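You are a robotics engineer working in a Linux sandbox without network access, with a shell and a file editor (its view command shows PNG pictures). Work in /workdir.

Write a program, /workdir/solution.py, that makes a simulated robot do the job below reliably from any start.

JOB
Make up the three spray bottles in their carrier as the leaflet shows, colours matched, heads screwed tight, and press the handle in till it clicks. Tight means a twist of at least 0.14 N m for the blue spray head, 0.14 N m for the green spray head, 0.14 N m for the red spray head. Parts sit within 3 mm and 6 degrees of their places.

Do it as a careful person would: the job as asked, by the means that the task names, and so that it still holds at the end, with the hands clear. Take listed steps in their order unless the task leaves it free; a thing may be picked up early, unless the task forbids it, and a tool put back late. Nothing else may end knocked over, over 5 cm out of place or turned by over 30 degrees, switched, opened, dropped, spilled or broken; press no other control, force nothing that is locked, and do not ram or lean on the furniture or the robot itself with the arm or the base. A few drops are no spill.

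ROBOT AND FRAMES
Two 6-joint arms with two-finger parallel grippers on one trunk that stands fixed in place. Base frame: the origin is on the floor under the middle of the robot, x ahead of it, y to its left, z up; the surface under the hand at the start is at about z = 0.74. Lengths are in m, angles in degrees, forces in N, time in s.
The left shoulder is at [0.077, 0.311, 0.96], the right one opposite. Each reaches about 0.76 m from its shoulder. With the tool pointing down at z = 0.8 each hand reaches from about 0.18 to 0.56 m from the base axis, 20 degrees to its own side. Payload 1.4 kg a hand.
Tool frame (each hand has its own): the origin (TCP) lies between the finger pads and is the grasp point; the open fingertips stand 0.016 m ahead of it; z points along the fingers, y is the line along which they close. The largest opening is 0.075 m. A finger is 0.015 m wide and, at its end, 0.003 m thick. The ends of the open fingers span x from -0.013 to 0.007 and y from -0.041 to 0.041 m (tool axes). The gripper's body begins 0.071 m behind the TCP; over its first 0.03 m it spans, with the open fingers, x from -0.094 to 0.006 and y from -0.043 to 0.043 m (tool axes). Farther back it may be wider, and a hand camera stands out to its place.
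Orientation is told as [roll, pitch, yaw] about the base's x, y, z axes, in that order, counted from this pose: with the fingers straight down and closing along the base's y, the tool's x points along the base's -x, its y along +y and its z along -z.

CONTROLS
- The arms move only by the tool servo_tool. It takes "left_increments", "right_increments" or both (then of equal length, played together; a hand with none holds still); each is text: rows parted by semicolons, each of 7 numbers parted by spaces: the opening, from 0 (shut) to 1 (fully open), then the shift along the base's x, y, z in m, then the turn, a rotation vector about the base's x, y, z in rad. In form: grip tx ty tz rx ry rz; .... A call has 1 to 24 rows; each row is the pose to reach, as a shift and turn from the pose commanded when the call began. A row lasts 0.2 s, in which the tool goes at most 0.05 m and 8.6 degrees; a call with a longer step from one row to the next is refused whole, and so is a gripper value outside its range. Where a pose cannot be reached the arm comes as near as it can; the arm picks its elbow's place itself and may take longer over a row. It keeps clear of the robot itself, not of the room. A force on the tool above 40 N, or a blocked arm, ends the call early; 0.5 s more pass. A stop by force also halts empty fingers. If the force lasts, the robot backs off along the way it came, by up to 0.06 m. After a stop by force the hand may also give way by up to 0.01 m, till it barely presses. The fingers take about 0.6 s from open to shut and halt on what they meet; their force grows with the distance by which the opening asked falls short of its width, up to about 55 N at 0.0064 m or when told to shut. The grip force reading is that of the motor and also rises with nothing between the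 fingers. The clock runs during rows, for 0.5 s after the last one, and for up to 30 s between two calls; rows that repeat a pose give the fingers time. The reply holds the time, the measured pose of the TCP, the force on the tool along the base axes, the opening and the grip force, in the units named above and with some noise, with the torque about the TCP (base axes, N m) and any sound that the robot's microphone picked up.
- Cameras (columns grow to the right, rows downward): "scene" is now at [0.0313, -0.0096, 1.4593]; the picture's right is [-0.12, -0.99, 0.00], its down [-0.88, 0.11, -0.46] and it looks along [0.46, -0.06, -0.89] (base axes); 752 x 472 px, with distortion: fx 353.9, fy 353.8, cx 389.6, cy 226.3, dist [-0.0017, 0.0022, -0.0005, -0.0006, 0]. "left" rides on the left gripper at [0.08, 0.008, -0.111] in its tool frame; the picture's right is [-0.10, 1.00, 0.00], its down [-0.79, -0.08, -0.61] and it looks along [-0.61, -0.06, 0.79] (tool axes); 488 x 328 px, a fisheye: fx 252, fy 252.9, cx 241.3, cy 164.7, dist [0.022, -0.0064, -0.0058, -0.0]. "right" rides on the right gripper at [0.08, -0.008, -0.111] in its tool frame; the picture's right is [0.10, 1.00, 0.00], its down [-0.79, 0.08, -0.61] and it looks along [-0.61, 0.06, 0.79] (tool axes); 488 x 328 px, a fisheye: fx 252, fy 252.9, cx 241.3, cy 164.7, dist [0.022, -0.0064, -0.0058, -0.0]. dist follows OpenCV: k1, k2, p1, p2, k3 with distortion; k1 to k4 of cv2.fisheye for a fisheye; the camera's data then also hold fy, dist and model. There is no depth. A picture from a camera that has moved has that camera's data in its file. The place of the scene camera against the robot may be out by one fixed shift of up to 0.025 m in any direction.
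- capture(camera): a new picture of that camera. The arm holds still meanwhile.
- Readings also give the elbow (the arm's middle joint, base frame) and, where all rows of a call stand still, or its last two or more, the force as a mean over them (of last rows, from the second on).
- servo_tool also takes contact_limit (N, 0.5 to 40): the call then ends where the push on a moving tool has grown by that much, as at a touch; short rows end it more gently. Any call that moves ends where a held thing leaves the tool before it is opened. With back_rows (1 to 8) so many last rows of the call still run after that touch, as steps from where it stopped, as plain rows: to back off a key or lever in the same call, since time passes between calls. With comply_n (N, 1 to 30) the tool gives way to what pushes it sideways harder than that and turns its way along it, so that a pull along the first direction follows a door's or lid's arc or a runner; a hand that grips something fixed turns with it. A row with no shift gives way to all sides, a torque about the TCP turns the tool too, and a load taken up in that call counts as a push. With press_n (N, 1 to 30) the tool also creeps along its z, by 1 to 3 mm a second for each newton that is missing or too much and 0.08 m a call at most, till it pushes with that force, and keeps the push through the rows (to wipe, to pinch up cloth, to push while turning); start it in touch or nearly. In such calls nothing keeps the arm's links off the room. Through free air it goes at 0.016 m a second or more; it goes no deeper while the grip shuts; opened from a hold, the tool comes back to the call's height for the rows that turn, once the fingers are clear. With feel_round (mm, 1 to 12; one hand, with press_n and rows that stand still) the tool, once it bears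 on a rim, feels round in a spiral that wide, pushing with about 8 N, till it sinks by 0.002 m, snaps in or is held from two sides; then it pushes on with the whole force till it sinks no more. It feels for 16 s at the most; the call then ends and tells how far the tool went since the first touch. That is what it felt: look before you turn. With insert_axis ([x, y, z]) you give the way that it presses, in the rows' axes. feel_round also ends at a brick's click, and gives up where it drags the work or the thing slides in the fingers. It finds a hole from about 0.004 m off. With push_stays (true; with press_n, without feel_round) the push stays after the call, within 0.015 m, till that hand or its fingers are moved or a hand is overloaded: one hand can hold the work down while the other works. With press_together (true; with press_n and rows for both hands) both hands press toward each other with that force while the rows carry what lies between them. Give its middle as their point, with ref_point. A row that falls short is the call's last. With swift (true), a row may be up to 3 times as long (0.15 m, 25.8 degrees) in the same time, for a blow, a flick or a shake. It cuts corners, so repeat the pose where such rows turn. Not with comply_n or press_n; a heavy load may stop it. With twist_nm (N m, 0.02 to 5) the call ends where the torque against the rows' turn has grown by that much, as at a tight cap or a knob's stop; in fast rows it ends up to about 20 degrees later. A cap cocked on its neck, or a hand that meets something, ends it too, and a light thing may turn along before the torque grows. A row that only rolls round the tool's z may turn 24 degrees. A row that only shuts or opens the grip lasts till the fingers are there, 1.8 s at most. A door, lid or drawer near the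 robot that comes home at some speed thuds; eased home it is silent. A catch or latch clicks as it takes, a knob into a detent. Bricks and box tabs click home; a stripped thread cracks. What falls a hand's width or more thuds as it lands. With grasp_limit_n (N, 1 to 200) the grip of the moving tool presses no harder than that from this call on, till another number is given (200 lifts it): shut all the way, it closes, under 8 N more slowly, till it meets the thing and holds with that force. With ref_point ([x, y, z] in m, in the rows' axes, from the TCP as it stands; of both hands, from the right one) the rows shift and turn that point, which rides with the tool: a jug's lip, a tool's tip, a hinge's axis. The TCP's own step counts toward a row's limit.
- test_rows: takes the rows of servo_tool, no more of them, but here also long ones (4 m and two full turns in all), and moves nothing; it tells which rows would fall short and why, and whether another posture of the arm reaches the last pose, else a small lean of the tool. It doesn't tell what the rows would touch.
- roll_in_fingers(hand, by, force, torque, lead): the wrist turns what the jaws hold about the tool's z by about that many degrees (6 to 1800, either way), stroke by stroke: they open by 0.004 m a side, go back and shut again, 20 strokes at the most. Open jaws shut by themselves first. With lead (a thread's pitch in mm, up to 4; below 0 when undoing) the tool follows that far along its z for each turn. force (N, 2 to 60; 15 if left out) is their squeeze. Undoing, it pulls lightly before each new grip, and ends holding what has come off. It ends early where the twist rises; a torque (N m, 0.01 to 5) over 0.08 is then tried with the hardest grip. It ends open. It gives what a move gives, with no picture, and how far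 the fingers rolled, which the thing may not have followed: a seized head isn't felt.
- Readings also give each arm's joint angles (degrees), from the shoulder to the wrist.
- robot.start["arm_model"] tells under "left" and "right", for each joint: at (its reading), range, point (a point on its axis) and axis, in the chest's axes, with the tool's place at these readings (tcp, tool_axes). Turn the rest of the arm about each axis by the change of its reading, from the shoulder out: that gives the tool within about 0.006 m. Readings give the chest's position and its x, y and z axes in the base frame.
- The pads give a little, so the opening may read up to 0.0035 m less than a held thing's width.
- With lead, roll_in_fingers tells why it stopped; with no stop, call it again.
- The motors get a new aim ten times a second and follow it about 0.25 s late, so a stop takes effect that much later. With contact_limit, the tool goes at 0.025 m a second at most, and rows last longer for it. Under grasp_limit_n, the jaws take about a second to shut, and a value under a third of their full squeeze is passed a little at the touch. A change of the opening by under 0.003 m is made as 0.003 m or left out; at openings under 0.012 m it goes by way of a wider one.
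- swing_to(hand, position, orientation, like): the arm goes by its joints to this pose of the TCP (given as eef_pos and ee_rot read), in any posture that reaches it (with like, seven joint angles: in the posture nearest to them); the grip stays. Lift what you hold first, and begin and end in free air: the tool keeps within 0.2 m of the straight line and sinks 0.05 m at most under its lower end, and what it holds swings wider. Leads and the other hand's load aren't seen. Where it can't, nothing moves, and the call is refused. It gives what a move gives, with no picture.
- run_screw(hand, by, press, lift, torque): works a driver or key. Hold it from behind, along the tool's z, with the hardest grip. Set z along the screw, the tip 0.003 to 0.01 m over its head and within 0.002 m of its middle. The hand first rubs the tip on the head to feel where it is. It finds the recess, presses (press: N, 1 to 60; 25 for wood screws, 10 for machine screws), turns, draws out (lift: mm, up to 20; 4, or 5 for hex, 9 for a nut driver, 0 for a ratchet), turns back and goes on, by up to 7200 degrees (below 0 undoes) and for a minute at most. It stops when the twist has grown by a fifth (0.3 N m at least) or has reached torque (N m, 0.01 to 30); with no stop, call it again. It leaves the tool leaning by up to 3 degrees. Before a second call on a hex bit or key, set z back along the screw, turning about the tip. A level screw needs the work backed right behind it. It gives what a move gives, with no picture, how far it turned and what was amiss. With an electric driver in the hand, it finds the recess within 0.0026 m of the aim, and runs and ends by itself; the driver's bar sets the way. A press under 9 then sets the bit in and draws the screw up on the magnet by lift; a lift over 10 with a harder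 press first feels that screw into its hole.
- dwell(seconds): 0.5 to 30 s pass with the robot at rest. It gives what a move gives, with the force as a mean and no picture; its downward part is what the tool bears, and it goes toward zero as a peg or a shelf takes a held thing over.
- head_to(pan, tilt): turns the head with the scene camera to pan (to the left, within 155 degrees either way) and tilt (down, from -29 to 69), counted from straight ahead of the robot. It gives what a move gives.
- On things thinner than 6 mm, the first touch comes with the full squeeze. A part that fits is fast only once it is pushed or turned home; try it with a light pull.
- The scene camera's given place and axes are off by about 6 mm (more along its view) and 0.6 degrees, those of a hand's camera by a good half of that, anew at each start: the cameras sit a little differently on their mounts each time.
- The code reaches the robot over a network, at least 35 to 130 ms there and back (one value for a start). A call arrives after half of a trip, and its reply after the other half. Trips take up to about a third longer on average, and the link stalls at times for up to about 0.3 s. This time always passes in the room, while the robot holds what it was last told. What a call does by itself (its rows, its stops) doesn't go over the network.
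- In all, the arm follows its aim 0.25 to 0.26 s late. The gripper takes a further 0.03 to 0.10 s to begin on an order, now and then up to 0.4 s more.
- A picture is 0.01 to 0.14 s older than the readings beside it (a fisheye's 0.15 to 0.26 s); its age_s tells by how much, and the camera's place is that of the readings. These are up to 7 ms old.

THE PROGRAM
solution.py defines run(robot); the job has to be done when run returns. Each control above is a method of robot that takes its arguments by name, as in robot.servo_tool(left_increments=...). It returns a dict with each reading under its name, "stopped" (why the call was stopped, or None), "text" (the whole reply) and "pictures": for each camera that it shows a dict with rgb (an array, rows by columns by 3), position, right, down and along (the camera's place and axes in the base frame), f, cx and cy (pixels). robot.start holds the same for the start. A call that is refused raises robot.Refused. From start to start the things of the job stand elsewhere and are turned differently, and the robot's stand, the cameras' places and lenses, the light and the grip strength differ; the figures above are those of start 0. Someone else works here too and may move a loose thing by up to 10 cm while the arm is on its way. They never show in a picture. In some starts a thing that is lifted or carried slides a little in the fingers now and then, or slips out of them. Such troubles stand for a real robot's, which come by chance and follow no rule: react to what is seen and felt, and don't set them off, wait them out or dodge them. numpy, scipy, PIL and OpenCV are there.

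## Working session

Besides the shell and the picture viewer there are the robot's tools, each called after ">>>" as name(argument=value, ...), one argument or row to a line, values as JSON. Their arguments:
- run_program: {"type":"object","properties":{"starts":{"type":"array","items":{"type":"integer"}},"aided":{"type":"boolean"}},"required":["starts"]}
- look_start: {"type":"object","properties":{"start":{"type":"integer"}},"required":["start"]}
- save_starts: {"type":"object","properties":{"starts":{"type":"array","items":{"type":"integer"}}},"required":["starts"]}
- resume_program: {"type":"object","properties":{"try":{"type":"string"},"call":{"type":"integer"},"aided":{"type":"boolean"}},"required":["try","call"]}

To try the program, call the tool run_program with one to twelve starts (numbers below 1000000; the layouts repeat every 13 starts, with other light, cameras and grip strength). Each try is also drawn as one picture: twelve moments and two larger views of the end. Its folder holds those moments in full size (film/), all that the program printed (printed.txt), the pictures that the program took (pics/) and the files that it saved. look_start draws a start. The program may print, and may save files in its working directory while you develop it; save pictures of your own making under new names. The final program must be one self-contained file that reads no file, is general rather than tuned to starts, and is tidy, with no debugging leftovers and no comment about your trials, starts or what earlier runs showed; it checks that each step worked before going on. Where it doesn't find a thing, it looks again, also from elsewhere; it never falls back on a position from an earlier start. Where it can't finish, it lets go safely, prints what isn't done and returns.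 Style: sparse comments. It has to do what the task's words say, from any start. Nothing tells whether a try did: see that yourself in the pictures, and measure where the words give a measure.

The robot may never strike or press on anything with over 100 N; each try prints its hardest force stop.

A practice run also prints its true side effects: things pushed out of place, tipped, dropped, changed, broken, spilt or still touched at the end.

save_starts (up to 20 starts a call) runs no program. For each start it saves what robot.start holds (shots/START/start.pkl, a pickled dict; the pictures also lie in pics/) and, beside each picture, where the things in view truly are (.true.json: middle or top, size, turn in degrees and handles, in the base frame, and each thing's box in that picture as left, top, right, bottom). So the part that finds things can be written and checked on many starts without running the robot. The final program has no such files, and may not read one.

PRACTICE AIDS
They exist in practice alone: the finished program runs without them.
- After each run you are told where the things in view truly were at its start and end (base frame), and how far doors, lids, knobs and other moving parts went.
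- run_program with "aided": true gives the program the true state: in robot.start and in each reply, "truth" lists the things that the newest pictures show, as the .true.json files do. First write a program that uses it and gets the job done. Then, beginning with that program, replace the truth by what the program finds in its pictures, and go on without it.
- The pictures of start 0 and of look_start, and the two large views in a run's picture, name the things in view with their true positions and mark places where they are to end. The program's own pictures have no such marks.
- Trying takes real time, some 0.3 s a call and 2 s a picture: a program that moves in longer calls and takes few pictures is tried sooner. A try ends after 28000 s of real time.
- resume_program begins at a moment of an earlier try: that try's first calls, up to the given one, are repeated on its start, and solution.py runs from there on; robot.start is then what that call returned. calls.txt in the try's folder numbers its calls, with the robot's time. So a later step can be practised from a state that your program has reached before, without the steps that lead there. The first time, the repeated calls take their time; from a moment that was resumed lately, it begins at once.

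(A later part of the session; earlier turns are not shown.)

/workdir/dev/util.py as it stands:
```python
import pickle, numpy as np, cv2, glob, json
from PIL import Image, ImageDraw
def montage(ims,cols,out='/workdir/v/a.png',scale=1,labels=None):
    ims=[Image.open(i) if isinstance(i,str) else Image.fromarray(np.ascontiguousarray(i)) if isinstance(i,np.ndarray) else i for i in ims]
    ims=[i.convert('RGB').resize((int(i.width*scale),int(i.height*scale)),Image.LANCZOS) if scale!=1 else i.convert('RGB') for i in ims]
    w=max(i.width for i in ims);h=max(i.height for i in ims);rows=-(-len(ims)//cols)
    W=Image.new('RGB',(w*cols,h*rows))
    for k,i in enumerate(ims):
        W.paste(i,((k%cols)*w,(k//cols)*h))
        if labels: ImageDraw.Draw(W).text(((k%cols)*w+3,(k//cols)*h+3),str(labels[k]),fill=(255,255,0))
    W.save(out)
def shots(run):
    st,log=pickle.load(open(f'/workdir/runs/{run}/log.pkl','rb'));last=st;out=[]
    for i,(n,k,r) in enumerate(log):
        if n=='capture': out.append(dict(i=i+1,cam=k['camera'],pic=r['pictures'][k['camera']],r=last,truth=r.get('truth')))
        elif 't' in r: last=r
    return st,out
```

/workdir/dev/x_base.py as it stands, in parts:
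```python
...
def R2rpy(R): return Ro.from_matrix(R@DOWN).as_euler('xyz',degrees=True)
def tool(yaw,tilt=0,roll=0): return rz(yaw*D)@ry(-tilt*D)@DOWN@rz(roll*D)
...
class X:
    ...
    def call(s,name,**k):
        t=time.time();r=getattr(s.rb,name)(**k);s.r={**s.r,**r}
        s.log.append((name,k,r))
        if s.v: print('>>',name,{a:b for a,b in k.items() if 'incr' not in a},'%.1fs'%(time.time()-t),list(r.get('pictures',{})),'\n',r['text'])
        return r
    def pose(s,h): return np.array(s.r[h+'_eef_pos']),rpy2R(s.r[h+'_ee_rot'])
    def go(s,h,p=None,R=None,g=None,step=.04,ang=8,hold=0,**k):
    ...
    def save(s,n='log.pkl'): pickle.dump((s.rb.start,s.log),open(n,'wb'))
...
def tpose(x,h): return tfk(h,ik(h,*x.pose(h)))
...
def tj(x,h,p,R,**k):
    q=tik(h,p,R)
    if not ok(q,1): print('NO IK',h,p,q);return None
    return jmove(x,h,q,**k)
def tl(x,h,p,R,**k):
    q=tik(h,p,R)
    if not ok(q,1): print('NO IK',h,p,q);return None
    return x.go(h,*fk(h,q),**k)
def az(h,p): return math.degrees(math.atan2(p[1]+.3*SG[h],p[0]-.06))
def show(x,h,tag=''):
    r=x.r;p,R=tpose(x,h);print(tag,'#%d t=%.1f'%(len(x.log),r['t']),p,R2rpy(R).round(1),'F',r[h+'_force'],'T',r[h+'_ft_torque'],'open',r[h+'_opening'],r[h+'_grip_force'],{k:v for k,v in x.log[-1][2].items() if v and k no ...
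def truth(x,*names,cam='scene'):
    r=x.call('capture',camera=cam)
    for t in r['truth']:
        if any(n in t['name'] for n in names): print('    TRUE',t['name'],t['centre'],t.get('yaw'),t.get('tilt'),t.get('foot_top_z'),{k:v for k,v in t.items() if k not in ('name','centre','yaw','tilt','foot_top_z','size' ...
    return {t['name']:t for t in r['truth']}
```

>>> resume_program(
  try="runs/007_start2",
  call=64,
  aided=true,
)

```text
start 2: the program ran to its end; ended at 102 s after 23 calls; force stops 0; side effects: spray head green on the floor; picture: runs/008_start2/film.png
truly, at the start (base frame, m): bottle carrier middle [0.394, 0.008, 0.769], turned -88.0 degrees; blue spray bottle middle [0.336, 0.415, 0.815], turned 97.0 degrees; blue neck ring middle [0.333, 0.314, 0.754], turned -27.0 degrees; dip tube middle [0.527, 0.339, 0.823], turned -90.0 degrees; green spray bottle middle [0.613, 0.348, 0.815], turned 100.0 degrees; green neck ring middle [0.346, 0.241, 0.754], turned 35.0 degrees; dip tube middle [0.528, 0.279, 0.822], turned -90.0 degrees; red spray bottle middle [0.439, 0.161, 0.815], turned -44.0 degrees; red neck ring middle [0.466, 0.429, 0.752], turned -109.0 degrees; dip tube middle [0.528, 0.219, 0.822], turned -90.0 degrees; blue spray head middle [0.416, -0.274, 0.768], turned 86.0 degrees; green spray head middle [0.37, -0.152, 0.791], turned 0.0 degrees; red spray head middle [0.353, -0.373, 0.761], turned -45.0 degrees; carrying handle middle [0.526, -0.191, 0.864], turned -90.0 degrees; drying rack middle [0.381, -0.227, 0.759], turned -90.0 degrees; brown carton right bottom flap middle [0.334, 0.72, 0.744], turned to -0.0 degrees (shut 90.0, open 0.0)
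truly, at the end (base frame, m): bottle carrier middle [0.394, 0.008, 0.769], turned -88.0 degrees; blue neck ring middle [0.333, 0.314, 0.754], turned -27.0 degrees; dip tube middle [0.527, 0.339, 0.822], turned -90.0 degrees; green spray bottle middle [0.613, 0.348, 0.815], turned 100.0 degrees; green neck ring middle [0.366, -0.042, 0.864], turned 44.0 degrees; dip tube middle [0.528, 0.279, 0.822], turned -90.0 degrees; red spray bottle middle [0.366, -0.042, 0.82], turned -72.0 degrees; dip tube middle [0.366, -0.042, 0.833], turned -129.0 degrees; blue spray head middle [0.416, -0.274, 0.768], turned 86.0 degrees; green spray head middle [0.284, 0.083, 0.014], turned 70.0 degrees; red spray head middle [0.353, -0.373, 0.761], turned -45.0 degrees; carrying handle middle [0.526, -0.191, 0.864], turned -90.0 degrees; drying rack middle [0.381, -0.227, 0.759], turned -90.0 degrees; beige work board middle [0.529, 0.029, 0.744], turned -90.0 degrees; handle stand middle [0.526, -0.191, 0.764], turned -90.0 degrees; spray bottle leaflet middle [0.693, 0.06, 0.882], turned -90.0 degrees
truly, parts that move: brown carton right bottom flap turns from 90 (shut) to 0 (open) degrees: -0 at the start, -0 to -0 on the way, -0 at the end
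0.9444] [  0.1  -0.2 139.7] F [-1.3, -1.0, -0.2] T [0.02, -0.02, 0.05] open 0.0453 0.1 {'heard': 'thud'} 
       [('green', [0.242, 0.098, 0.038], 98.0, 21, 0.08), ('red s', [0.366, -0.042, 0.82], -72.0, 0, 0.887), ('bottl', [0.394, 0.008, 0.769], -88.0, 0, 0.789)]
wait #8 t=88.9 [ 0.3632 -0.0428  0.9445] [  0.1  -0.2 139.7] F [-1.6, 0.6, -0.3] T [-0.01, -0.01, 0.03] open 0.0453 0.1 {} 
       [('green', [0.284, 0.083, 0.014], 70.0, 98, 0.038), ('red s', [0.366, -0.042, 0.82], -72.0, 0, 0.887), ('bottl', [0.394, 0.008, 0.769], -88.0, 0, 0.789)]
shut #10 t=91.9 [ 0.3632 -0.0423  0.9445] [  0.   -0.2 139.7] F [0.1, 0.6, 0.7] T [0.01, 0.01, 0.0] open 0.0 0.0 {} 
       [('green', [0.284, 0.083, 0.014], 70.0, 98, 0.038), ('red s', [0.366, -0.042, 0.82], -72.0, 0, 0.887), ('bottl', [0.394, 0.008, 0.769], -88.0, 0, 0.789)]
110 #12 t=93.5 [ 0.3647 -0.0409  0.9445] [ -0.2  -0.2 110.8] F [-1.0, -0.7, -0.1] T [0.0, -0.02, 0.01] open 0.0 0.0 {} 
       [('green', [0.284, 0.083, 0.014], 70.0, 98, 0.038), ('red s', [0.366, -0.042, 0.82], -72.0, 0, 0.887), ('bottl', [0.394, 0.008, 0.769], -88.0, 0, 0.789)]
80 #14 t=95.1 [ 0.3656 -0.0412  0.9453] [-0.3 -0.3 80.8] F [-0.6, -0.5, 0.1] T [-0.01, -0.02, -0.04] open 0.0 0.0 {} 
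       [('green', [0.284, 0.083, 0.014], 70.0, 98, 0.038), ('red s', [0.366, -0.042, 0.82], -72.0, 0, 0.887), ('bottl', [0.394, 0.008, 0.769], -88.0, 0, 0.789)]
50 #16 t=96.7 [ 0.3651 -0.0413  0.9451] [-0.2 -0.2 50.7] F [-1.5, -2.0, -1.1] T [0.0, -0.03, -0.01] open 0.0 0.0 {} 
       [('green', [0.284, 0.083, 0.014], 70.0, 98, 0.038), ('red s', [0.366, -0.042, 0.82], -72.0, 0, 0.887), ('bottl', [0.394, 0.008, 0.769], -88.0, 0, 0.789)]
20 #18 t=98.3 [ 0.3653 -0.042   0.9431] [-0.3  0.4 20.9] F [-0.5, -0.6, -0.6] T [0.03, -0.01, 0.0] open 0.0 0.1 {} 
       [('green', [0.284, 0.083, 0.014], 70.0, 98, 0.038), ('red s', [0.366, -0.042, 0.82], -72.0, 0, 0.887), ('bottl', [0.394, 0.008, 0.769], -88.0, 0, 0.789)]
-10 #20 t=99.9 [ 0.364  -0.0418  0.9434] [-0.3 -0.  -9.2] F [2.3, 1.1, 0.6] T [-0.01, 0.01, 0.02] open 0.0 0.2 {} 
       [('green', [0.284, 0.083, 0.014], 70.0, 98, 0.038), ('red s', [0.366, -0.042, 0.82], -72.0, 0, 0.887), ('bottl', [0.394, 0.008, 0.769], -88.0, 0, 0.789)]
-40 #22 t=101.7 [ 0.365  -0.0419  0.9438] [ -0.4  -0.  -39.1] F [2.7, 1.7, 0.5] T [0.03, 0.01, -0.03] open 0.0 0.1 {} 
       [('green', [0.284, 0.083, 0.014], 70.0, 98, 0.038), ('red s', [0.366, -0.042, 0.82], -72.0, 0, 0.887), ('bottl', [0.394, 0.008, 0.769], -88.0, 0, 0.789)]
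```

```bash
cd /workdir; head -8 runs/008*/printed.txt | cut -c1-230; tail -1 runs/008*/calls.txt;  python3 -c "
import sys;sys.path.insert(0,'dev')
from util import *
st,S=shots('008_start2')
montage([s['pic']['rgb'][::-1,::-1][100:328,130:360] for s in S[:8]],4,scale=1.6)"
```

```text
over #2 t=82.6 [ 0.363  -0.041   0.9601] [ -0.2  -0.2 139.4] F [-2.7, -2.1, -0.9] T [0.02, -0.01, -0.05] open 0.0213 27.6 {} 
       [('green', [0.355, -0.036, 0.938], 140.0, 1, 0.973), ('red s', [0.366, -0.042, 0.82], -72.0, 0, 0.887), ('bottl', [0.394, 0.008, 0.769], -88.0, 0, 0.789)]
down #4 t=84.7 [ 0.3626 -0.0428  0.9443] [  0.1  -0.2 139.4] F [-1.7, -1.7, 0.0] T [-0.04, -0.01, 0.01] open 0.0213 27.2 {} stopped in row 8 (right hand): the force on the tool changed by as muc
       [('green', [0.354, -0.038, 0.923], 140.0, 1, 0.957), ('red s', [0.366, -0.042, 0.82], -72.0, 0, 0.887), ('bottl', [0.394, 0.008, 0.769], -88.0, 0, 0.789)]
open #6 t=86.3 [ 0.3631 -0.0429  0.9444] [  0.1  -0.2 139.7] F [-1.3, -1.0, -0.2] T [0.02, -0.02, 0.05] open 0.0453 0.1 {'heard': 'thud'} 
       [('green', [0.242, 0.098, 0.038], 98.0, 21, 0.08), ('red s', [0.366, -0.042, 0.82], -72.0, 0, 0.887), ('bottl', [0.394, 0.008, 0.769], -88.0, 0, 0.789)]
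wait #8 t=88.9 [ 0.3632 -0.0428  0.9445] [  0.1  -0.2 139.7] F [-1.6, 0.6, -0.3] T [-0.01, -0.01, 0.03] open 0.0453 0.1 {} 
       [('green', [0.284, 0.083, 0.014], 70.0, 98, 0.038), ('red s', [0.366, -0.042, 0.82], -72.0, 0, 0.887), ('bottl', [0.394, 0.008, 0.769], -88.0, 0, 0.789)]
87 101.8 s capture
```

View /workdir/v/a.png

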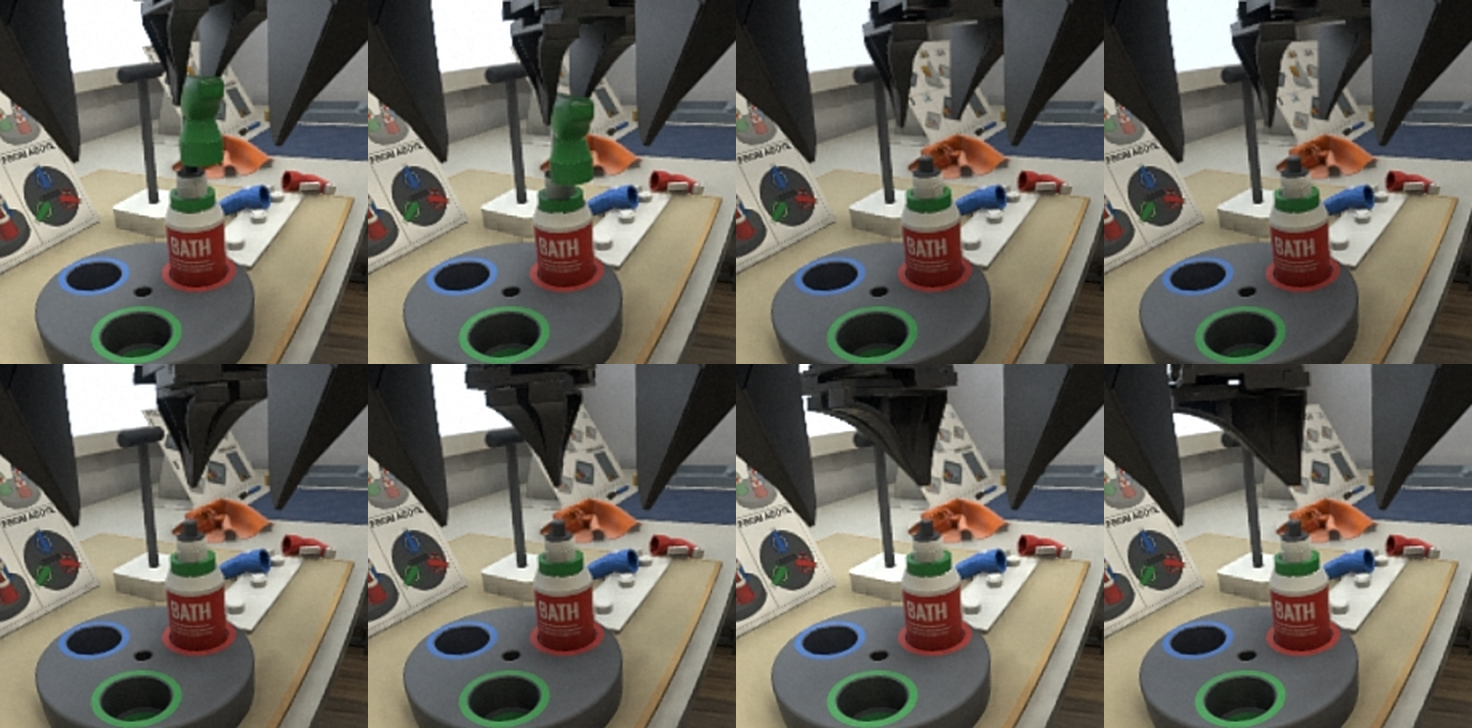

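```bash
cd /workdir; cat > dev/x6.py <<'E'
h='right';up=np.array([0,0,1.])
def st(x,tag,cam='left'):
    show(x,h,tag);T={t['name']:t for t in x.call('capture',camera=cam)['truth']}
    print('      ',[(n[:5],T[n]['centre'],T[n]['yaw'],T[n]['tilt'],T[n]['foot_top_z'][1]) for n in ('green spray head','red spray bottle','bottle carrier') if n in T]);return T
def axis(T):
    t=T['green spray head'];return np.array(t['centre'])+.009*np.array([math.cos(t['yaw']*D),math.sin(t['yaw']*D),0])
def run(robot):
    x=X(robot)
    b=np.array([.379,-.152,.825]);R=tool(0,0)
    tj(x,h,b+up*.1,R,g=.6);tl(x,h,b-up*.013,R,hold=4);st(x,'at head',h)
    x.go(h,g=0,hold=4,grasp_limit_n=30);st(x,'shut',h)
    tl(x,h,b+up*.10,R,hold=2)
    tj(x,h,np.array([.35,-.13,.965]),tool(130,0))
    R=tool(140,0);p=np.array([.3665,-.041,.96])
    for i in range(3):
        tl(x,h,p,R,hold=4);T=st(x,'over');e=np.array([.366,-.0423,0])-axis(T);e[2]=0;print(e)
        if np.linalg.norm(e)<.001: break
        p=p+e*.8
    tl(x,h,p-up*.05,R,contact_limit=4,step=.003);st(x,'down')
    x.go(h,g=.6,hold=3);st(x,'open')
    x.go(h,g=0,hold=3,grasp_limit_n=30);st(x,'shut')
    x.save()
E
cat dev/x_base.py dev/x6.py > solution.py; grep -n swing runs/007_start2/calls.txt; sed -n 52,60p runs/007_start2/calls.txt
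```

```text
52 63.4 s capture
53 65.0 s servo_tool
54 66.0 s servo_tool
55 66.0 s capture
56 68.0 s servo_tool
57 70.5 s servo_tool
58 72.1 s servo_tool
59 74.7 s servo_tool
60 74.8 s capture
```

>>> resume_program(
  try="runs/007_start2",
  call=56,
  aided=true,
)

```text
start 2: the program ran to its end; ended at 93 s after 19 calls; force stops 0; side effects: spray head green is still touched; picture: runs/009_start2/film.png
truly, at the start (base frame, m): bottle carrier middle [0.394, 0.008, 0.769], turned -88.0 degrees; blue spray bottle middle [0.336, 0.415, 0.815], turned 97.0 degrees; blue neck ring middle [0.333, 0.314, 0.754], turned -27.0 degrees; dip tube middle [0.527, 0.339, 0.823], turned -90.0 degrees; green spray bottle middle [0.613, 0.348, 0.815], turned 100.0 degrees; green neck ring middle [0.346, 0.241, 0.754], turned 35.0 degrees; dip tube middle [0.528, 0.279, 0.822], turned -90.0 degrees; red spray bottle middle [0.439, 0.161, 0.815], turned -44.0 degrees; red neck ring middle [0.466, 0.429, 0.752], turned -109.0 degrees; dip tube middle [0.528, 0.219, 0.822], turned -90.0 degrees; blue spray head middle [0.416, -0.274, 0.768], turned 86.0 degrees; green spray head middle [0.37, -0.152, 0.791], turned 0.0 degrees; red spray head middle [0.353, -0.373, 0.761], turned -45.0 degrees; carrying handle middle [0.526, -0.191, 0.864], turned -90.0 degrees; drying rack middle [0.381, -0.227, 0.759], turned -90.0 degrees; brown carton right bottom flap middle [0.334, 0.72, 0.744], turned to -0.0 degrees (shut 90.0, open 0.0)
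truly, at the end (base frame, m): bottle carrier middle [0.394, 0.008, 0.769], turned -88.0 degrees; blue spray bottle middle [0.336, 0.415, 0.815], turned 97.0 degrees; blue neck ring middle [0.333, 0.314, 0.754], turned -27.0 degrees; dip tube middle [0.527, 0.339, 0.822], turned -90.0 degrees; green spray bottle middle [0.613, 0.348, 0.815], turned 100.0 degrees; green neck ring middle [0.367, -0.042, 0.864], turned 44.0 degrees; dip tube middle [0.528, 0.279, 0.822], turned -90.0 degrees; red spray bottle middle [0.366, -0.042, 0.82], turned -72.0 degrees; red neck ring middle [0.466, 0.429, 0.751], turned -109.0 degrees; blue spray head middle [0.416, -0.274, 0.768], turned 86.0 degrees; green spray head middle [0.374, -0.05, 0.904], turned 139.0 degrees; red spray head middle [0.353, -0.373, 0.761], turned -45.0 degrees; carrying handle middle [0.526, -0.191, 0.864], turned -90.0 degrees; drying rack middle [0.381, -0.227, 0.759], turned -90.0 degrees; beige work board middle [0.529, 0.029, 0.744], turned -90.0 degrees; handle stand middle [0.526, -0.191, 0.764], turned -90.0 degrees
truly, parts that move: brown carton right bottom flap turns from 90 (shut) to 0 (open) degrees: -0 at the start, -0 to -0 on the way, -0 at the end
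at head #2 t=72.5 [ 0.3776 -0.1506  0.8115] [ 0.2  0.1 -0.1] F [-0.3, 0.4, 0.8] T [-0.04, -0.01, 0.01] open 0.045 0.1 {} 
       [('green', [0.37, -0.152, 0.791], 0.0, 0, 0.824), ('red s', [0.366, -0.042, 0.82], -72.0, 0, 0.887), ('bottl', [0.394, 0.008, 0.769], -88.0, 0, 0.789)]
shut #4 t=74.9 [ 0.3782 -0.1518  0.8103] [ 0.2  0.1 -0.2] F [-0.1, 0.4, 2.5] T [-0.04, 0.01, -0.02] open 0.0243 27.7 {} 
       [('green', [0.37, -0.152, 0.791], 0.0, 0, 0.825), ('red s', [0.366, -0.042, 0.82], -72.0, 0, 0.887), ('bottl', [0.394, 0.008, 0.769], -88.0, 0, 0.789)]
over #8 t=82.8 [ 0.3652 -0.0404  0.9604] [ -0.5  -0.1 139.8] F [-1.1, -1.2, -0.8] T [-0.04, -0.01, -0.01] open 0.0243 28.1 {} 
       [('green', [0.37, -0.047, 0.939], 140.0, 1, 0.973), ('red s', [0.366, -0.042, 0.82], -72.0, 0, 0.887), ('bottl', [0.394, 0.008, 0.769], -88.0, 0, 0.789)]
[ 0.0029 -0.0011  0.    ]
over #10 t=84.4 [ 0.3677 -0.0415  0.9608] [ -0.5  -0.1 139.8] F [-1.6, -0.6, -1.2] T [0.02, -0.03, -0.02] open 0.0243 28.7 {} 
       [('green', [0.372, -0.047, 0.939], 140.0, 1, 0.974), ('red s', [0.366, -0.042, 0.82], -72.0, 0, 0.887), ('bottl', [0.394, 0.008, 0.769], -88.0, 0, 0.789)]
[ 0.0009 -0.0011  0.    ]
over #12 t=86.0 [ 0.3686 -0.0421  0.9603] [ -0.4  -0.1 139.8] F [-0.1, -1.2, -1.6] T [-0.02, 0.01, 0.02] open 0.0243 28.2 {} 
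       [('green', [0.373, -0.048, 0.939], 140.0, 1, 0.973), ('red s', [0.366, -0.042, 0.82], -72.0, 0, 0.887), ('bottl', [0.394, 0.008, 0.769], -88.0, 0, 0.789)]
[-0.0001 -0.0001  0.    ]
down #14 t=89.3 [ 0.3682 -0.043   0.9261] [ -0.2  -0.1 139.9] F [-0.2, -0.9, 0.6] T [0.02, 0.04, -0.01] open 0.0243 27.9 {} stopped in row 14 (right hand): the force on the tool changed by as mu
       [('green', [0.374, -0.05, 0.905], 140.0, 1, 0.939), ('red s', [0.366, -0.042, 0.82], -72.0, 0, 0.887), ('bottl', [0.394, 0.008, 0.769], -88.0, 0, 0.789)]
open #16 t=90.9 [ 0.369  -0.0431  0.9267] [ -0.3  -0.1 139.8] F [-1.1, -1.7, 0.9] T [-0.01, -0.01, -0.02] open 0.0453 0.1 {} 
       [('green', [0.374, -0.05, 0.905], 140.0, 0, 0.938), ('red s', [0.366, -0.042, 0.82], -72.0, 0, 0.887), ('bottl', [0.394, 0.008, 0.769], -88.0, 0, 0.789)]
shut #18 t=93.3 [ 0.3696 -0.0427  0.9265] [ -0.2   0.1 139.8] F [0.5, 0.1, 0.2] T [-0.04, 0.01, 0.01] open 0.0243 27.5 {} 
       [('green', [0.374, -0.05, 0.904], 139.0, 0, 0.939), ('red s', [0.366, -0.042, 0.82], -72.0, 0, 0.887), ('bottl', [0.394, 0.008, 0.769], -88.0, 0, 0.789)]
```

```bash
cd /workdir; sed -n '1,/^def run/p' dev/x6.py > dev/x7.py; cat >> dev/x7.py <<'E'
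    x=X(robot)
    p,_=tpose(x,h);p[:2]=[.3675,-.0425];p[2]-=.001
    for k in range(2):
        for yaw in (110,80,50,20,-10,-40):
            tl(x,h,p,tool(yaw,0),ang=6,hold=1);st(x,yaw)
        x.go(h,g=.6,hold=2);tl(x,h,p+up*.035,tool(-40,0));tl(x,h,p+up*.035,tool(140,0));tl(x,h,p,tool(140,0),hold=2);x.go(h,g=0,hold=3);st(x,'regrip')
    x.save()
E
cat dev/x_base.py dev/x7.py > solution.py; tail -1 runs/009_start2/calls.txt
```

```text
75 93.4 s capture
```

>>> resume_program(
  try="runs/009_start2",
  call=75,
  aided=true,
)

```text
start 2: the program ran to its end; ended at 134 s after 36 calls; force stops 2, the hardest at 40 N; side effects: spray head green is still touched; picture: runs/010_start2/film.png
truly, at the start (base frame, m): bottle carrier middle [0.394, 0.008, 0.769], turned -88.0 degrees; blue spray bottle middle [0.336, 0.415, 0.815], turned 97.0 degrees; blue neck ring middle [0.333, 0.314, 0.754], turned -27.0 degrees; dip tube middle [0.527, 0.339, 0.823], turned -90.0 degrees; green spray bottle middle [0.613, 0.348, 0.815], turned 100.0 degrees; green neck ring middle [0.346, 0.241, 0.754], turned 35.0 degrees; dip tube middle [0.528, 0.279, 0.822], turned -90.0 degrees; red spray bottle middle [0.439, 0.161, 0.815], turned -44.0 degrees; red neck ring middle [0.466, 0.429, 0.752], turned -109.0 degrees; dip tube middle [0.528, 0.219, 0.822], turned -90.0 degrees; blue spray head middle [0.416, -0.274, 0.768], turned 86.0 degrees; green spray head middle [0.37, -0.152, 0.791], turned 0.0 degrees; red spray head middle [0.353, -0.373, 0.761], turned -45.0 degrees; carrying handle middle [0.526, -0.191, 0.864], turned -90.0 degrees; drying rack middle [0.381, -0.227, 0.759], turned -90.0 degrees; brown carton right bottom flap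 middle [0.334, 0.72, 0.744], turned to -0.0 degrees (shut 90.0, open 0.0)
truly, at the end (base frame, m): bottle carrier middle [0.394, 0.008, 0.769], turned -88.0 degrees; blue spray bottle middle [0.336, 0.415, 0.815], turned 97.0 degrees; blue neck ring middle [0.333, 0.314, 0.754], turned -27.0 degrees; dip tube middle [0.527, 0.339, 0.822], turned -90.0 degrees; green spray bottle middle [0.613, 0.348, 0.815], turned 100.0 degrees; green neck ring middle [0.365, -0.041, 0.865], turned 39.0 degrees; dip tube middle [0.528, 0.279, 0.822], turned -90.0 degrees; red spray bottle middle [0.365, -0.042, 0.821], turned -77.0 degrees; red neck ring middle [0.466, 0.429, 0.751], turned -109.0 degrees; blue spray head middle [0.416, -0.274, 0.768], turned 86.0 degrees; green spray head middle [0.355, -0.032, 0.905], turned -37.0 degrees; red spray head middle [0.353, -0.373, 0.761], turned -45.0 degrees; carrying handle middle [0.526, -0.191, 0.864], turned -90.0 degrees; drying rack middle [0.381, -0.227, 0.759], turned -90.0 degrees; beige work board middle [0.529, 0.029, 0.744], turned -90.0 degrees; handle stand middle [0.526, -0.191, 0.764], turned -90.0 degrees
truly, parts that move: brown carton right bottom flap turns from 90 (shut) to 0 (open) degrees: -0 at the start, -0 to -0 on the way, -0 at the end
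1.0] T [0.02, -0.03, 0.02] open 0.0 14.8 {'stops so far': '1, the hardest at 40 N'} 
       [('green', [0.356, -0.031, 0.905], -41.0, 2, 0.94), ('red s', [0.366, -0.041, 0.821], -79.0, 2, 0.889), ('bottl', [0.394, 0.008, 0.769], -88.0, 0, 0.789)]
110 #19 t=116.3 [ 0.3727 -0.0532  0.9422] [ -1.8   3.5 109.6] F [-1.4, 0.0, 25.5] T [0.21, 0.04, 0.0] open 0.0 14.8 {'stops so far': '1, the hardest at 40 N'} 
       [('green', [0.358, -0.035, 0.901], -41.0, 0, 0.935), ('red s', [0.366, -0.043, 0.819], -78.0, 0, 0.885), ('bottl', [0.394, 0.008, 0.769], -88.0, 0, 0.789)]
80 #21 t=118.1 [ 0.3696 -0.0539  0.9421] [-2.7  2.3 80.8] F [0.0, 1.7, 28.1] T [0.2, -0.09, 0.05] open 0.0 14.2 {'stops so far': '1, the hardest at 40 N'} 
       [('green', [0.358, -0.035, 0.901], -41.0, 0, 0.934), ('red s', [0.366, -0.043, 0.818], -78.0, 0, 0.885), ('bottl', [0.394, 0.008, 0.769], -88.0, 0, 0.789)]
50 #23 t=119.9 [ 0.3664 -0.0525  0.9415] [-2.4  0.7 50.9] F [1.3, 0.3, 29.1] T [0.18, -0.17, 0.02] open 0.0 14.9 {'stops so far': '1, the hardest at 40 N'} 
       [('green', [0.358, -0.035, 0.901], -41.0, 0, 0.934), ('red s', [0.366, -0.043, 0.818], -78.0, 0, 0.885), ('bottl', [0.394, 0.008, 0.769], -88.0, 0, 0.789)]
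20 #25 t=121.7 [ 0.3632 -0.049   0.9409] [-0.9  0.  20.9] F [1.6, -0.8, 29.1] T [0.08, -0.22, 0.02] open 0.0 14.4 {'stops so far': '1, the hardest at 40 N'} 
       [('green', [0.358, -0.035, 0.901], -41.0, 0, 0.934), ('red s', [0.366, -0.043, 0.818], -78.0, 0, 0.885), ('bottl', [0.394, 0.008, 0.769], -88.0, 0, 0.789)]
-10 #27 t=123.5 [ 0.3623 -0.0461  0.94  ] [ 0.4  0.5 -9.3] F [1.7, -3.4, 28.9] T [0.02, -0.25, 0.04] open 0.0 14.7 {'stops so far': '1, the hardest at 40 N'} 
       [('green', [0.358, -0.035, 0.901], -41.0, 0, 0.935), ('red s', [0.366, -0.043, 0.819], -78.0, 0, 0.885), ('bottl', [0.394, 0.008, 0.769], -88.0, 0, 0.789)]
-40 #29 t=125.3 [ 0.3629 -0.0415  0.9408] [  0.7   1.6 -39.3] F [1.9, -3.9, 26.5] T [-0.1, -0.2, -0.01] open 0.0 14.5 {'stops so far': '1, the hardest at 40 N'} 
       [('green', [0.357, -0.034, 0.901], -41.0, 1, 0.935), ('red s', [0.366, -0.042, 0.819], -79.0, 1, 0.885), ('bottl', [0.394, 0.008, 0.769], -88.0, 0, 0.789)]
regrip #35 t=133.9 [ 0.3645 -0.0454  0.951 ] [-0.4 -0.1 22.4] F [-0.4, -1.2, 2.9] T [0.0, -0.05, 0.01] open 0.0 27.4 {'stops so far': '2, the hardest at 40 N'} 
       [('green', [0.355, -0.032, 0.905], -37.0, 2, 0.94), ('red s', [0.365, -0.042, 0.821], -77.0, 2, 0.889), ('bottl', [0.394, 0.008, 0.769], -88.0, 0, 0.789)]
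```

```bash
cd /workdir; head -16 runs/010*/printed.txt | cut -c1-200
```

```text
110 #1 t=95.1 [ 0.3676 -0.0425  0.9264] [ -0.2   0.1 110.4] F [-1.7, -2.2, -0.7] T [-0.01, 0.01, 0.01] open 0.0243 27.6 {} 
       [('green', [0.369, -0.051, 0.905], 109.0, 0, 0.939), ('red s', [0.365, -0.042, 0.821], -73.0, 1, 0.887), ('bottl', [0.394, 0.008, 0.769], -88.0, 0, 0.789)]
80 #3 t=96.9 [ 0.3672 -0.0428  0.9261] [-0.1  0.1 80.7] F [-2.2, -1.3, 0.6] T [-0.02, 0.02, 0.02] open 0.0243 27.3 {} 
       [('green', [0.364, -0.051, 0.905], 80.0, 1, 0.939), ('red s', [0.366, -0.042, 0.821], -74.0, 1, 0.888), ('bottl', [0.394, 0.008, 0.769], -88.0, 0, 0.789)]
50 #5 t=98.7 [ 0.3665 -0.0438  0.9263] [ 0.2  0.1 50.3] F [-1.2, -1.5, 0.7] T [0.01, 0.0, 0.03] open 0.0243 27.2 {} 
       [('green', [0.36, -0.05, 0.905], 49.0, 1, 0.939), ('red s', [0.366, -0.042, 0.821], -74.0, 0, 0.887), ('bottl', [0.394, 0.008, 0.769], -88.0, 0, 0.789)]
20 #7 t=100.5 [ 0.3669 -0.0431  0.9263] [ 0.1  0.4 20.4] F [-2.6, -2.0, 0.6] T [0.0, 0.0, 0.03] open 0.0243 28.0 {} 
       [('green', [0.357, -0.045, 0.905], 19.0, 1, 0.94), ('red s', [0.367, -0.042, 0.821], -75.0, 1, 0.888), ('bottl', [0.394, 0.008, 0.769], -88.0, 0, 0.789)]
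-10 #9 t=102.4 [ 0.366  -0.0426  0.9252] [ 0.1  0.5 -9.7] F [-0.1, -1.0, 0.9] T [-0.01, 0.01, 0.04] open 0.0243 26.8 {} 
       [('green', [0.356, -0.041, 0.905], -11.0, 1, 0.939), ('red s', [0.367, -0.042, 0.82], -78.0, 0, 0.887), ('bottl', [0.394, 0.008, 0.769], -88.0, 0, 0.789)]
-40 #11 t=104.2 [ 0.3658 -0.0419  0.9256] [  0.1   0.6 -39.5] F [1.2, 1.8, 2.4] T [0.0, 0.04, 0.04] open 0.0243 27.6 {} 
       [('green', [0.358, -0.036, 0.905], -40.0, 1, 0.939), ('red s', [0.367, -0.042, 0.82], -78.0, 0, 0.887), ('bottl', [0.394, 0.008, 0.769], -88.0, 0, 0.789)]
regrip #17 t=112.7 [ 0.3646 -0.0451  0.9513] [-0.6 -0.2 26.3] F [-0.9, -1.8, 1.0] T [0.02, -0.03, 0.02] open 0.0 14.8 {'stops so far': '1, the hardest at 40 N'} 
       [('green', [0.356, -0.031, 0.905], -41.0, 2, 0.94), ('red s', [0.366, -0.041, 0.821], -79.0, 2, 0.889), ('bottl', [0.394, 0.008, 0.769], -88.0, 0, 0.789)]
110 #19 t=116.3 [ 0.3727 -0.0532  0.9422] [ -1.8   3.5 109.6] F [-1.4, 0.0, 25.5] T [0.21, 0.04, 0.0] open 0.0 14.8 {'stops so far': '1, the hardest at 40 N'} 
       [('green', [0.358, -0.035, 0.901], -41.0, 0, 0.935), ('red s', [0.366, -0.043, 0.819], -78.0, 0, 0.885), ('bottl', [0.394, 0.008, 0.769], -88.0, 0, 0.789)]
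```

```bash
cd /workdir; sed -n '1,/^def run/p' dev/x6.py > dev/x7.py; cat >> dev/x7.py <<'E'
    x=X(robot)
    p,_=tpose(x,h);p[:2]=[.367,-.0425]
    for k in range(4):
        for yaw in (80,20,-40):
            p[2]=tpose(x,h)[0][2];x.cmd[h]=(np.r_[x.cmd[h][0][:2],x.pose(h)[0][2]],x.cmd[h][1])
            r=tl(x,h,p,tool(yaw,0),ang=6,hold=1,press_n=5,twist_nm=.15);st(x,yaw)
            if r['stopped']: x.save();return
        x.cmd[h]=x.pose(h)
        x.go(h,g=.6,hold=2);p[2]=.9255;tl(x,h,p+up*.035,tool(-40,0));tl(x,h,p+up*.035,tool(50,0));tl(x,h,p+up*.035,tool(140,0));tl(x,h,p,tool(140,0),hold=2);x.go(h,g=0,hold=3)
    x.save()
E
sed -i "s/in ('green spray head','red spray bottle','bottle carrier') if/in ('green spray head','red spray bottle') if/" dev/x7.py
cat dev/x_base.py dev/x7.py > solution.py
```

```text
(no output)
```

>>> resume_program(
  try="runs/009_start2",
  call=75,
  aided=true,
)

```text
start 2: the program ran to its end; ended at 173 s after 44 calls; force stops 0; side effects: spray head green is still touched; picture: runs/011_start2/film.png
truly, at the start (base frame, m): bottle carrier middle [0.394, 0.008, 0.769], turned -88.0 degrees; blue spray bottle middle [0.336, 0.415, 0.815], turned 97.0 degrees; blue neck ring middle [0.333, 0.314, 0.754], turned -27.0 degrees; dip tube middle [0.527, 0.339, 0.823], turned -90.0 degrees; green spray bottle middle [0.613, 0.348, 0.815], turned 100.0 degrees; green neck ring middle [0.346, 0.241, 0.754], turned 35.0 degrees; dip tube middle [0.528, 0.279, 0.822], turned -90.0 degrees; red spray bottle middle [0.439, 0.161, 0.815], turned -44.0 degrees; red neck ring middle [0.466, 0.429, 0.752], turned -109.0 degrees; dip tube middle [0.528, 0.219, 0.822], turned -90.0 degrees; blue spray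 head middle [0.416, -0.274, 0.768], turned 86.0 degrees; green spray head middle [0.37, -0.152, 0.791], turned 0.0 degrees; red spray head middle [0.353, -0.373, 0.761], turned -45.0 degrees; carrying handle middle [0.526, -0.191, 0.864], turned -90.0 degrees; drying rack middle [0.381, -0.227, 0.759], turned -90.0 degrees; brown carton right bottom flap middle [0.334, 0.72, 0.744], turned to -0.0 degrees (shut 90.0, open 0.0)
truly, at the end (base frame, m): bottle carrier middle [0.394, 0.008, 0.769], turned -88.0 degrees; blue spray bottle middle [0.336, 0.415, 0.815], turned 97.0 degrees; blue neck ring middle [0.333, 0.314, 0.754], turned -27.0 degrees; dip tube middle [0.527, 0.339, 0.822], turned -90.0 degrees; green spray bottle middle [0.613, 0.348, 0.815], turned 100.0 degrees; green neck ring middle [0.367, -0.043, 0.864], turned 39.0 degrees; dip tube middle [0.528, 0.279, 0.822], turned -90.0 degrees; red spray bottle middle [0.367, -0.044, 0.82], turned -77.0 degrees; red neck ring middle [0.466, 0.429, 0.751], turned -109.0 degrees; blue spray head middle [0.416, -0.274, 0.768], turned 86.0 degrees; green spray head middle [0.375, -0.052, 0.904], turned 137.0 degrees; red spray head middle [0.353, -0.373, 0.761], turned -45.0 degrees; carrying handle middle [0.526, -0.191, 0.864], turned -90.0 degrees; drying rack middle [0.381, -0.227, 0.759], turned -90.0 degrees; beige work board middle [0.529, 0.029, 0.744], turned -90.0 degrees; handle stand middle [0.526, -0.191, 0.764], turned -90.0 degrees
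truly, parts that move: brown carton right bottom flap turns from 90 (shut) to 0 (open) degrees: -0 at the start, -0 to -0 on the way, -0 at the end
 [0.367, -0.043, 0.82], -76.0, 0, 0.887)]
NO IK right [ 0.367  -0.0425  0.9605] [ 40.5469  43.7428  47.5029  89.9791  90.332  -11.5231]
80 #12 t=115.8 [ 0.3676 -0.045   0.9221] [-0.5  0.  80.4] F [-0.7, 0.0, 6.5] T [0.01, 0.04, 0.03] open 0.0246 28.2 {} 
       [('green', [0.369, -0.033, 0.904], -101.0, 0, 0.938), ('red s', [0.367, -0.043, 0.82], -76.0, 0, 0.886)]
20 #14 t=118.6 [ 0.366  -0.0436  0.922 ] [-0.6  0.2 20.4] F [2.5, 1.4, 6.7] T [0.01, 0.05, 0.06] open 0.0246 27.7 {} 
       [('green', [0.377, -0.04, 0.903], -162.0, 0, 0.937), ('red s', [0.367, -0.043, 0.82], -76.0, 0, 0.886)]
-40 #16 t=121.4 [ 0.3667 -0.0423  0.9221] [ -0.4   0.2 -39.9] F [2.5, 0.5, 5.5] T [-0.04, -0.02, 0.04] open 0.0246 27.8 {} 
       [('green', [0.375, -0.051, 0.904], 138.0, 1, 0.938), ('red s', [0.367, -0.043, 0.82], -76.0, 0, 0.887)]
NO IK right [ 0.367  -0.0425  0.9605] [ 40.5469  43.7428  47.5029  89.9791  90.332  -11.5231]
80 #23 t=136.2 [ 0.3679 -0.0443  0.9214] [-0.  -0.2 80.3] F [-0.7, -0.5, 3.9] T [0.02, 0.05, 0.05] open 0.0243 27.0 {} 
       [('green', [0.365, -0.055, 0.904], 80.0, 1, 0.938), ('red s', [0.367, -0.043, 0.82], -76.0, 0, 0.886)]
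20 #25 t=139.0 [ 0.3673 -0.0438  0.9213] [ 0.1 -0.3 20.2] F [2.1, 1.3, 7.9] T [-0.05, 0.0, 0.02] open 0.0243 27.9 {} 
       [('green', [0.356, -0.048, 0.903], 20.0, 0, 0.937), ('red s', [0.367, -0.043, 0.82], -76.0, 0, 0.886)]
-40 #27 t=141.8 [ 0.368  -0.0431  0.9214] [  0.3   0.  -40.1] F [1.0, 1.5, 6.7] T [-0.1, -0.05, 0.05] open 0.0243 27.3 {} 
       [('green', [0.359, -0.037, 0.904], -41.0, 1, 0.938), ('red s', [0.367, -0.043, 0.82], -76.0, 0, 0.886)]
NO IK right [ 0.367  -0.0425  0.9605] [ 40.5469  43.7428  47.5029  89.9791  90.332  -11.5231]
80 #34 t=156.4 [ 0.3676 -0.0439  0.9207] [-0.3 -0.3 80.4] F [-1.3, 0.1, 4.1] T [0.0, 0.02, 0.02] open 0.0243 28.3 {} 
       [('green', [0.369, -0.033, 0.904], -102.0, 1, 0.938), ('red s', [0.367, -0.043, 0.82], -77.0, 0, 0.886)]
20 #36 t=159.4 [ 0.3666 -0.0437  0.9206] [-0.1 -0.3 20. ] F [1.6, 1.0, 8.8] T [-0.06, 0.04, 0.03] open 0.0243 27.6 {} 
       [('green', [0.376, -0.041, 0.904], -162.0, 1, 0.938), ('red s', [0.367, -0.043, 0.82], -77.0, 0, 0.886)]
-40 #38 t=162.2 [ 0.3661 -0.0428  0.9214] [  0.   -0.2 -40.1] F [1.1, 0.4, 4.7] T [-0.04, 0.04, 0.01] open 0.0243 27.8 {} 
       [('green', [0.374, -0.051, 0.904], 137.0, 1, 0.938), ('red s', [0.367, -0.043, 0.82], -77.0, 0, 0.887)]
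NO IK right [ 0.367  -0.0425  0.9605] [ 40.5469  43.7428  47.5029  89.9791  90.332  -11.5231]
```

```bash
cd /workdir; cat > dev/x8.py <<'E'
up=np.array([0,0,1.])
def cen(t):
    c=np.array(t['centre'])
    return c+.009*np.array([math.cos(t['yaw']*D),math.sin(t['yaw']*D),0]) if 'head' in t['name'] else c
def find(x,name,near,cam):
    L=[t for t in x.call('capture',camera=cam)['truth'] if name in t['name']]
    return min(L,key=lambda t:np.linalg.norm(np.array(t['centre'])-near))
def align(x,h,name,p,R,w):
    for i in range(4):
        tl(x,h,p,R,hold=3);e=w-cen(find(x,name,p,h));e[2]=0
        if np.linalg.norm(e)<.0009: break
        p=p+e*.8
    return p
def run(robot):
    x=X(robot);h='left'
    x.call('head_to',pan=0,tilt=55)
    b=np.array([.613,.348,.749]);w=np.array([.3633,.0572,.789])
    R=tool(az(h,b),45);R2=tool(az(h,w),45)
    tj(x,h,b+[-.1,0,.25],R);tl(x,h,b+up*.2,R);tl(x,h,b+up*.119,R,hold=2)
    x.go(h,g=0,hold=4,grasp_limit_n=25)
    tl(x,h,b+[0,0,.2],R);tl(x,h,b+[-.02,0,.27],R);tj(x,h,w+up*.24,R2)
    p=align(x,h,'green spray b',w+up*.13,R2,w)
    tl(x,h,p-up*.06,R2,contact_limit=4,step=.005);show(x,h,'down');x.go(h,g=1,hold=4)
    tl(x,h,w+up*.17,R2);w=cen(find(x,'green spray b',w,h));w[2]=.887;print(w)
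    b=np.array([.346,.241,.749]);R=tool(-75,15);R2=tool(az(h,w),15)
    tj(x,h,b+up*.2,R);tl(x,h,b+up*.017,R,hold=2);x.go(h,g=0,hold=4,grasp_limit_n=15);tl(x,h,b+up*.2,R);tj(x,h,w+up*.05,R2)
    p=align(x,h,'green neck',w+up*.025,R2,w)
    tl(x,h,p-up*.04,R2,contact_limit=4,step=.004);show(x,h,'down');truth(x,'green neck',cam=h);x.go(h,g=.7,hold=3);tl(x,h,w+up*.07,R2)
    b=np.array([.528,.219,.891]);R=tool(az(h,b),50);R2=tool(az(h,w),50)
    tj(x,h,b+up*.05,R,g=.5);tl(x,h,b-up*.008,R,hold=2);x.go(h,g=0,hold=4,grasp_limit_n=15);tl(x,h,b+up*.06,R,step=.015)
    tl(x,h,np.array([.47,.15,1.04]),R);tj(x,h,w+up*.137,R2)
    p=align(x,h,'tube',w+up*.04,R2,w)
    tl(x,h,p-up*.04,R2,step=.004,contact_limit=3);x.go(h,g=.5,hold=3);tl(x,h,w+up*.06,R2);truth(x,'tube','green spray b','green neck',cam=h)
    tj(x,h,np.array([.27,.25,.97]),tool(-55,25),g=1)
    h='right';b=np.array([.379,-.152,.825]);R=tool(0,25)
    tj(x,h,b+up*.1,R,g=.6);tl(x,h,b-up*.013,R,hold=4);x.go(h,g=0,hold=4,grasp_limit_n=30);tl(x,h,b+up*.14,R);R=tool(50,25)
    tj(x,h,w+up*.075,R);p=align(x,h,'green spray h',w+up*.074,R,w)
    tl(x,h,p-up*.05,R,contact_limit=4,step=.003);show(x,h,'down');x.go(h,g=.6,hold=3);tl(x,h,w+up*.1,R);truth(x,'green spray',cam=h)
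    tj(x,h,np.array([.27,-.1,.97]),tool(55,45),g=1)
    h='left';R=tool(50,0);tj(x,h,w+up*.09,R,g=.6);tl(x,h,w+up*.038,R,hold=3);x.go(h,g=0,hold=4,grasp_limit_n=30);show(x,h,'gripped');truth(x,'green spray',cam='right')
    x.save()
E
cat dev/x_base.py dev/x8.py > solution.py
```

```text
(no output)
```

>>> run_program(
  starts=[2],
  aided=true,
)

```text
start 2: the program ran to its end; ended at 103 s after 74 calls; force stops 0; side effects: spray head green is still touched; picture: runs/012_start2/film.png
truly, at the start (base frame, m): bottle carrier middle [0.394, 0.008, 0.769], turned -88.0 degrees; blue spray bottle middle [0.336, 0.415, 0.815], turned 97.0 degrees; blue neck ring middle [0.333, 0.314, 0.754], turned -27.0 degrees; dip tube middle [0.527, 0.339, 0.823], turned -90.0 degrees; green spray bottle middle [0.613, 0.348, 0.815], turned 100.0 degrees; green neck ring middle [0.346, 0.241, 0.754], turned 35.0 degrees; dip tube middle [0.528, 0.279, 0.822], turned -90.0 degrees; red spray bottle middle [0.439, 0.161, 0.815], turned -44.0 degrees; red neck ring middle [0.466, 0.429, 0.752], turned -109.0 degrees; dip tube middle [0.528, 0.219, 0.822], turned -90.0 degrees; blue spray head middle [0.416, -0.274, 0.768], turned 86.0 degrees; green spray head middle [0.37, -0.152, 0.791], turned 0.0 degrees; red spray head middle [0.353, -0.373, 0.761], turned -45.0 degrees; carrying handle middle [0.526, -0.191, 0.864], turned -90.0 degrees; drying rack middle [0.381, -0.227, 0.759], turned -90.0 degrees; brown carton right bottom flap middle [0.334, 0.72, 0.744], turned to -0.0 degrees (shut 90.0, open 0.0)
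truly, at the end (base frame, m): bottle carrier middle [0.394, 0.008, 0.769], turned -88.0 degrees; blue spray bottle middle [0.336, 0.415, 0.815], turned 97.0 degrees; blue neck ring middle [0.333, 0.314, 0.754], turned -27.0 degrees; dip tube middle [0.527, 0.339, 0.822], turned -90.0 degrees; green spray bottle middle [0.363, 0.058, 0.821], turned 59.0 degrees; green neck ring middle [0.363, 0.058, 0.865], turned 72.0 degrees; dip tube middle [0.528, 0.279, 0.822], turned -90.0 degrees; red spray bottle middle [0.439, 0.161, 0.815], turned -44.0 degrees; red neck ring middle [0.466, 0.429, 0.752], turned -109.0 degrees; dip tube middle [0.363, 0.058, 0.834], turned -119.0 degrees; blue spray head middle [0.416, -0.274, 0.768], turned 86.0 degrees; green spray head middle [0.354, 0.05, 0.912], turned 49.0 degrees; red spray head middle [0.353, -0.373, 0.761], turned -45.0 degrees; carrying handle middle [0.526, -0.191, 0.864], turned -90.0 degrees; beige work board middle [0.529, 0.029, 0.744], turned -90.0 degrees; drying rack middle [0.381, -0.227, 0.759], turned -90.0 degrees
truly, parts that move: brown carton right bottom flap turns from 90 (shut) to 0 (open) degrees: -0 at the start, -0 to -0 on the way, -0 at the end
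down #15 t=23.0 [0.3674 0.0543 0.8782] [ -0.3 -45.7 -38.4] F [0.5, 0.0, -1.4] T [-0.04, -0.06, 0.0] open 0.0246 20.1 {} stopped in row 10 (left hand): the force on the tool changed by as muc
[0.363 0.058 0.887]
down #32 t=46.6 [0.3603 0.0606 0.8746] [ -0.  -14.2 -38.9] F [0.2, 0.0, 2.2] T [-0.01, -0.05, -0.01] open 0.0387 14.9 {} stopped in row 10 (left hand): the force on the tool changed by as muc
    TRUE green neck ring [0.364, 0.058, 0.865] 70.0 0 [0.859, 0.87] {}
    TRUE dip tube [0.527, 0.339, 0.822] -90.0 0 [0.754, 0.891] {}
    TRUE green spray bottle [0.362, 0.057, 0.82] 58.0 0 [0.754, 0.887] {}
    TRUE green neck ring [0.362, 0.058, 0.864] 71.0 0 [0.859, 0.87] {}
    TRUE dip tube [0.528, 0.279, 0.822] -90.0 0 [0.754, 0.891] {}
    TRUE dip tube [0.362, 0.057, 0.833] -120.0 0 [0.765, 0.902] {}
down #66 t=91.0 [0.3634 0.0582 0.9349] [  0.1 -25.   49.5] F [-0.2, -0.1, 1.2] T [0.04, 0.02, -0.01] open 0.0246 28.3 {} stopped in row 11 (right hand): the force on the tool changed by as mu
    TRUE green spray bottle [0.364, 0.057, 0.82] 58.0 0 [0.754, 0.887] {}
    TRUE green spray head [0.356, 0.049, 0.911] 48.0 0 [0.877, 0.945] {}
gripped #73 t=103.4 [0.361  0.0559 0.9256] [ 0.3  0.5 50.1] F [0.0, 0.8, 0.7] T [0.01, 0.02, 0.0] open 0.0246 26.3 {} 
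    TRUE green spray bottle [0.363, 0.058, 0.821] 59.0 1 [0.754, 0.888] {}
    TRUE green spray head [0.354, 0.05, 0.912] 49.0 1 [0.877, 0.946] {}
```

```bash
cd /workdir; tail -1 runs/012*/calls.txt; head -4 runs/012*/printed.txt | cut -c1-200
```

```text
74 103.4 s capture
down #15 t=23.0 [0.3674 0.0543 0.8782] [ -0.3 -45.7 -38.4] F [0.5, 0.0, -1.4] T [-0.04, -0.06, 0.0] open 0.0246 20.1 {} stopped in row 10 (left hand): the force on the tool changed by as muc
[0.363 0.058 0.887]
down #32 t=46.6 [0.3603 0.0606 0.8746] [ -0.  -14.2 -38.9] F [0.2, 0.0, 2.2] T [-0.01, -0.05, -0.01] open 0.0387 14.9 {} stopped in row 10 (left hand): the force on the tool changed by as muc
    TRUE green neck ring [0.364, 0.058, 0.865] 70.0 0 [0.859, 0.87] {}
```

```bash
cd /workdir; cat > dev/x9.py <<'E'
h='left';up=np.array([0,0,1.])
def st(x,tag,cam='right'):
    r=x.log[-1][2];p,R=tpose(x,h);T={t['name']:t for t in x.call('capture',camera=cam)['truth']}
    print(tag,'#%d'%len(x.log),p,'%.0f'%R2rpy(R)[2],'F',r[h+'_force'],'Tz',r[h+'_ft_torque'][2],r.get('heard',''),(r['stopped'] or '')[:90],[(T[n]['centre'][2],T[n]['yaw'],T[n]['tilt']) for n in ('green spray head','green spray bottle','bottle carrier') if n in T]);return T
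def run(robot):
    x=X(robot)
    p,_=tpose(x,h);p[:2]=[.362,.0565]
    for k in range(5):
        for yaw in (5,-40,-85,-130):
            p[2]=tpose(x,h)[0][2];x.cmd[h]=(np.r_[x.cmd[h][0][:2],x.pose(h)[0][2]],x.cmd[h][1])
            r=tl(x,h,p,tool(yaw,0),ang=5,hold=1,press_n=3,twist_nm=.2);st(x,yaw)
            if r['stopped']: x.save();return
        x.cmd[h]=x.pose(h)
        x.go(h,g=.6,hold=2);p[2]=.926;tl(x,h,p+up*.035,tool(-130,0));tl(x,h,p+up*.035,tool(-40,0));tl(x,h,p+up*.035,tool(50,0));tl(x,h,p,tool(50,0),hold=2);x.go(h,g=0,hold=3)
    x.save()
E
cat dev/x_base.py dev/x9.py > solution.py
```

```text
(no output)
```

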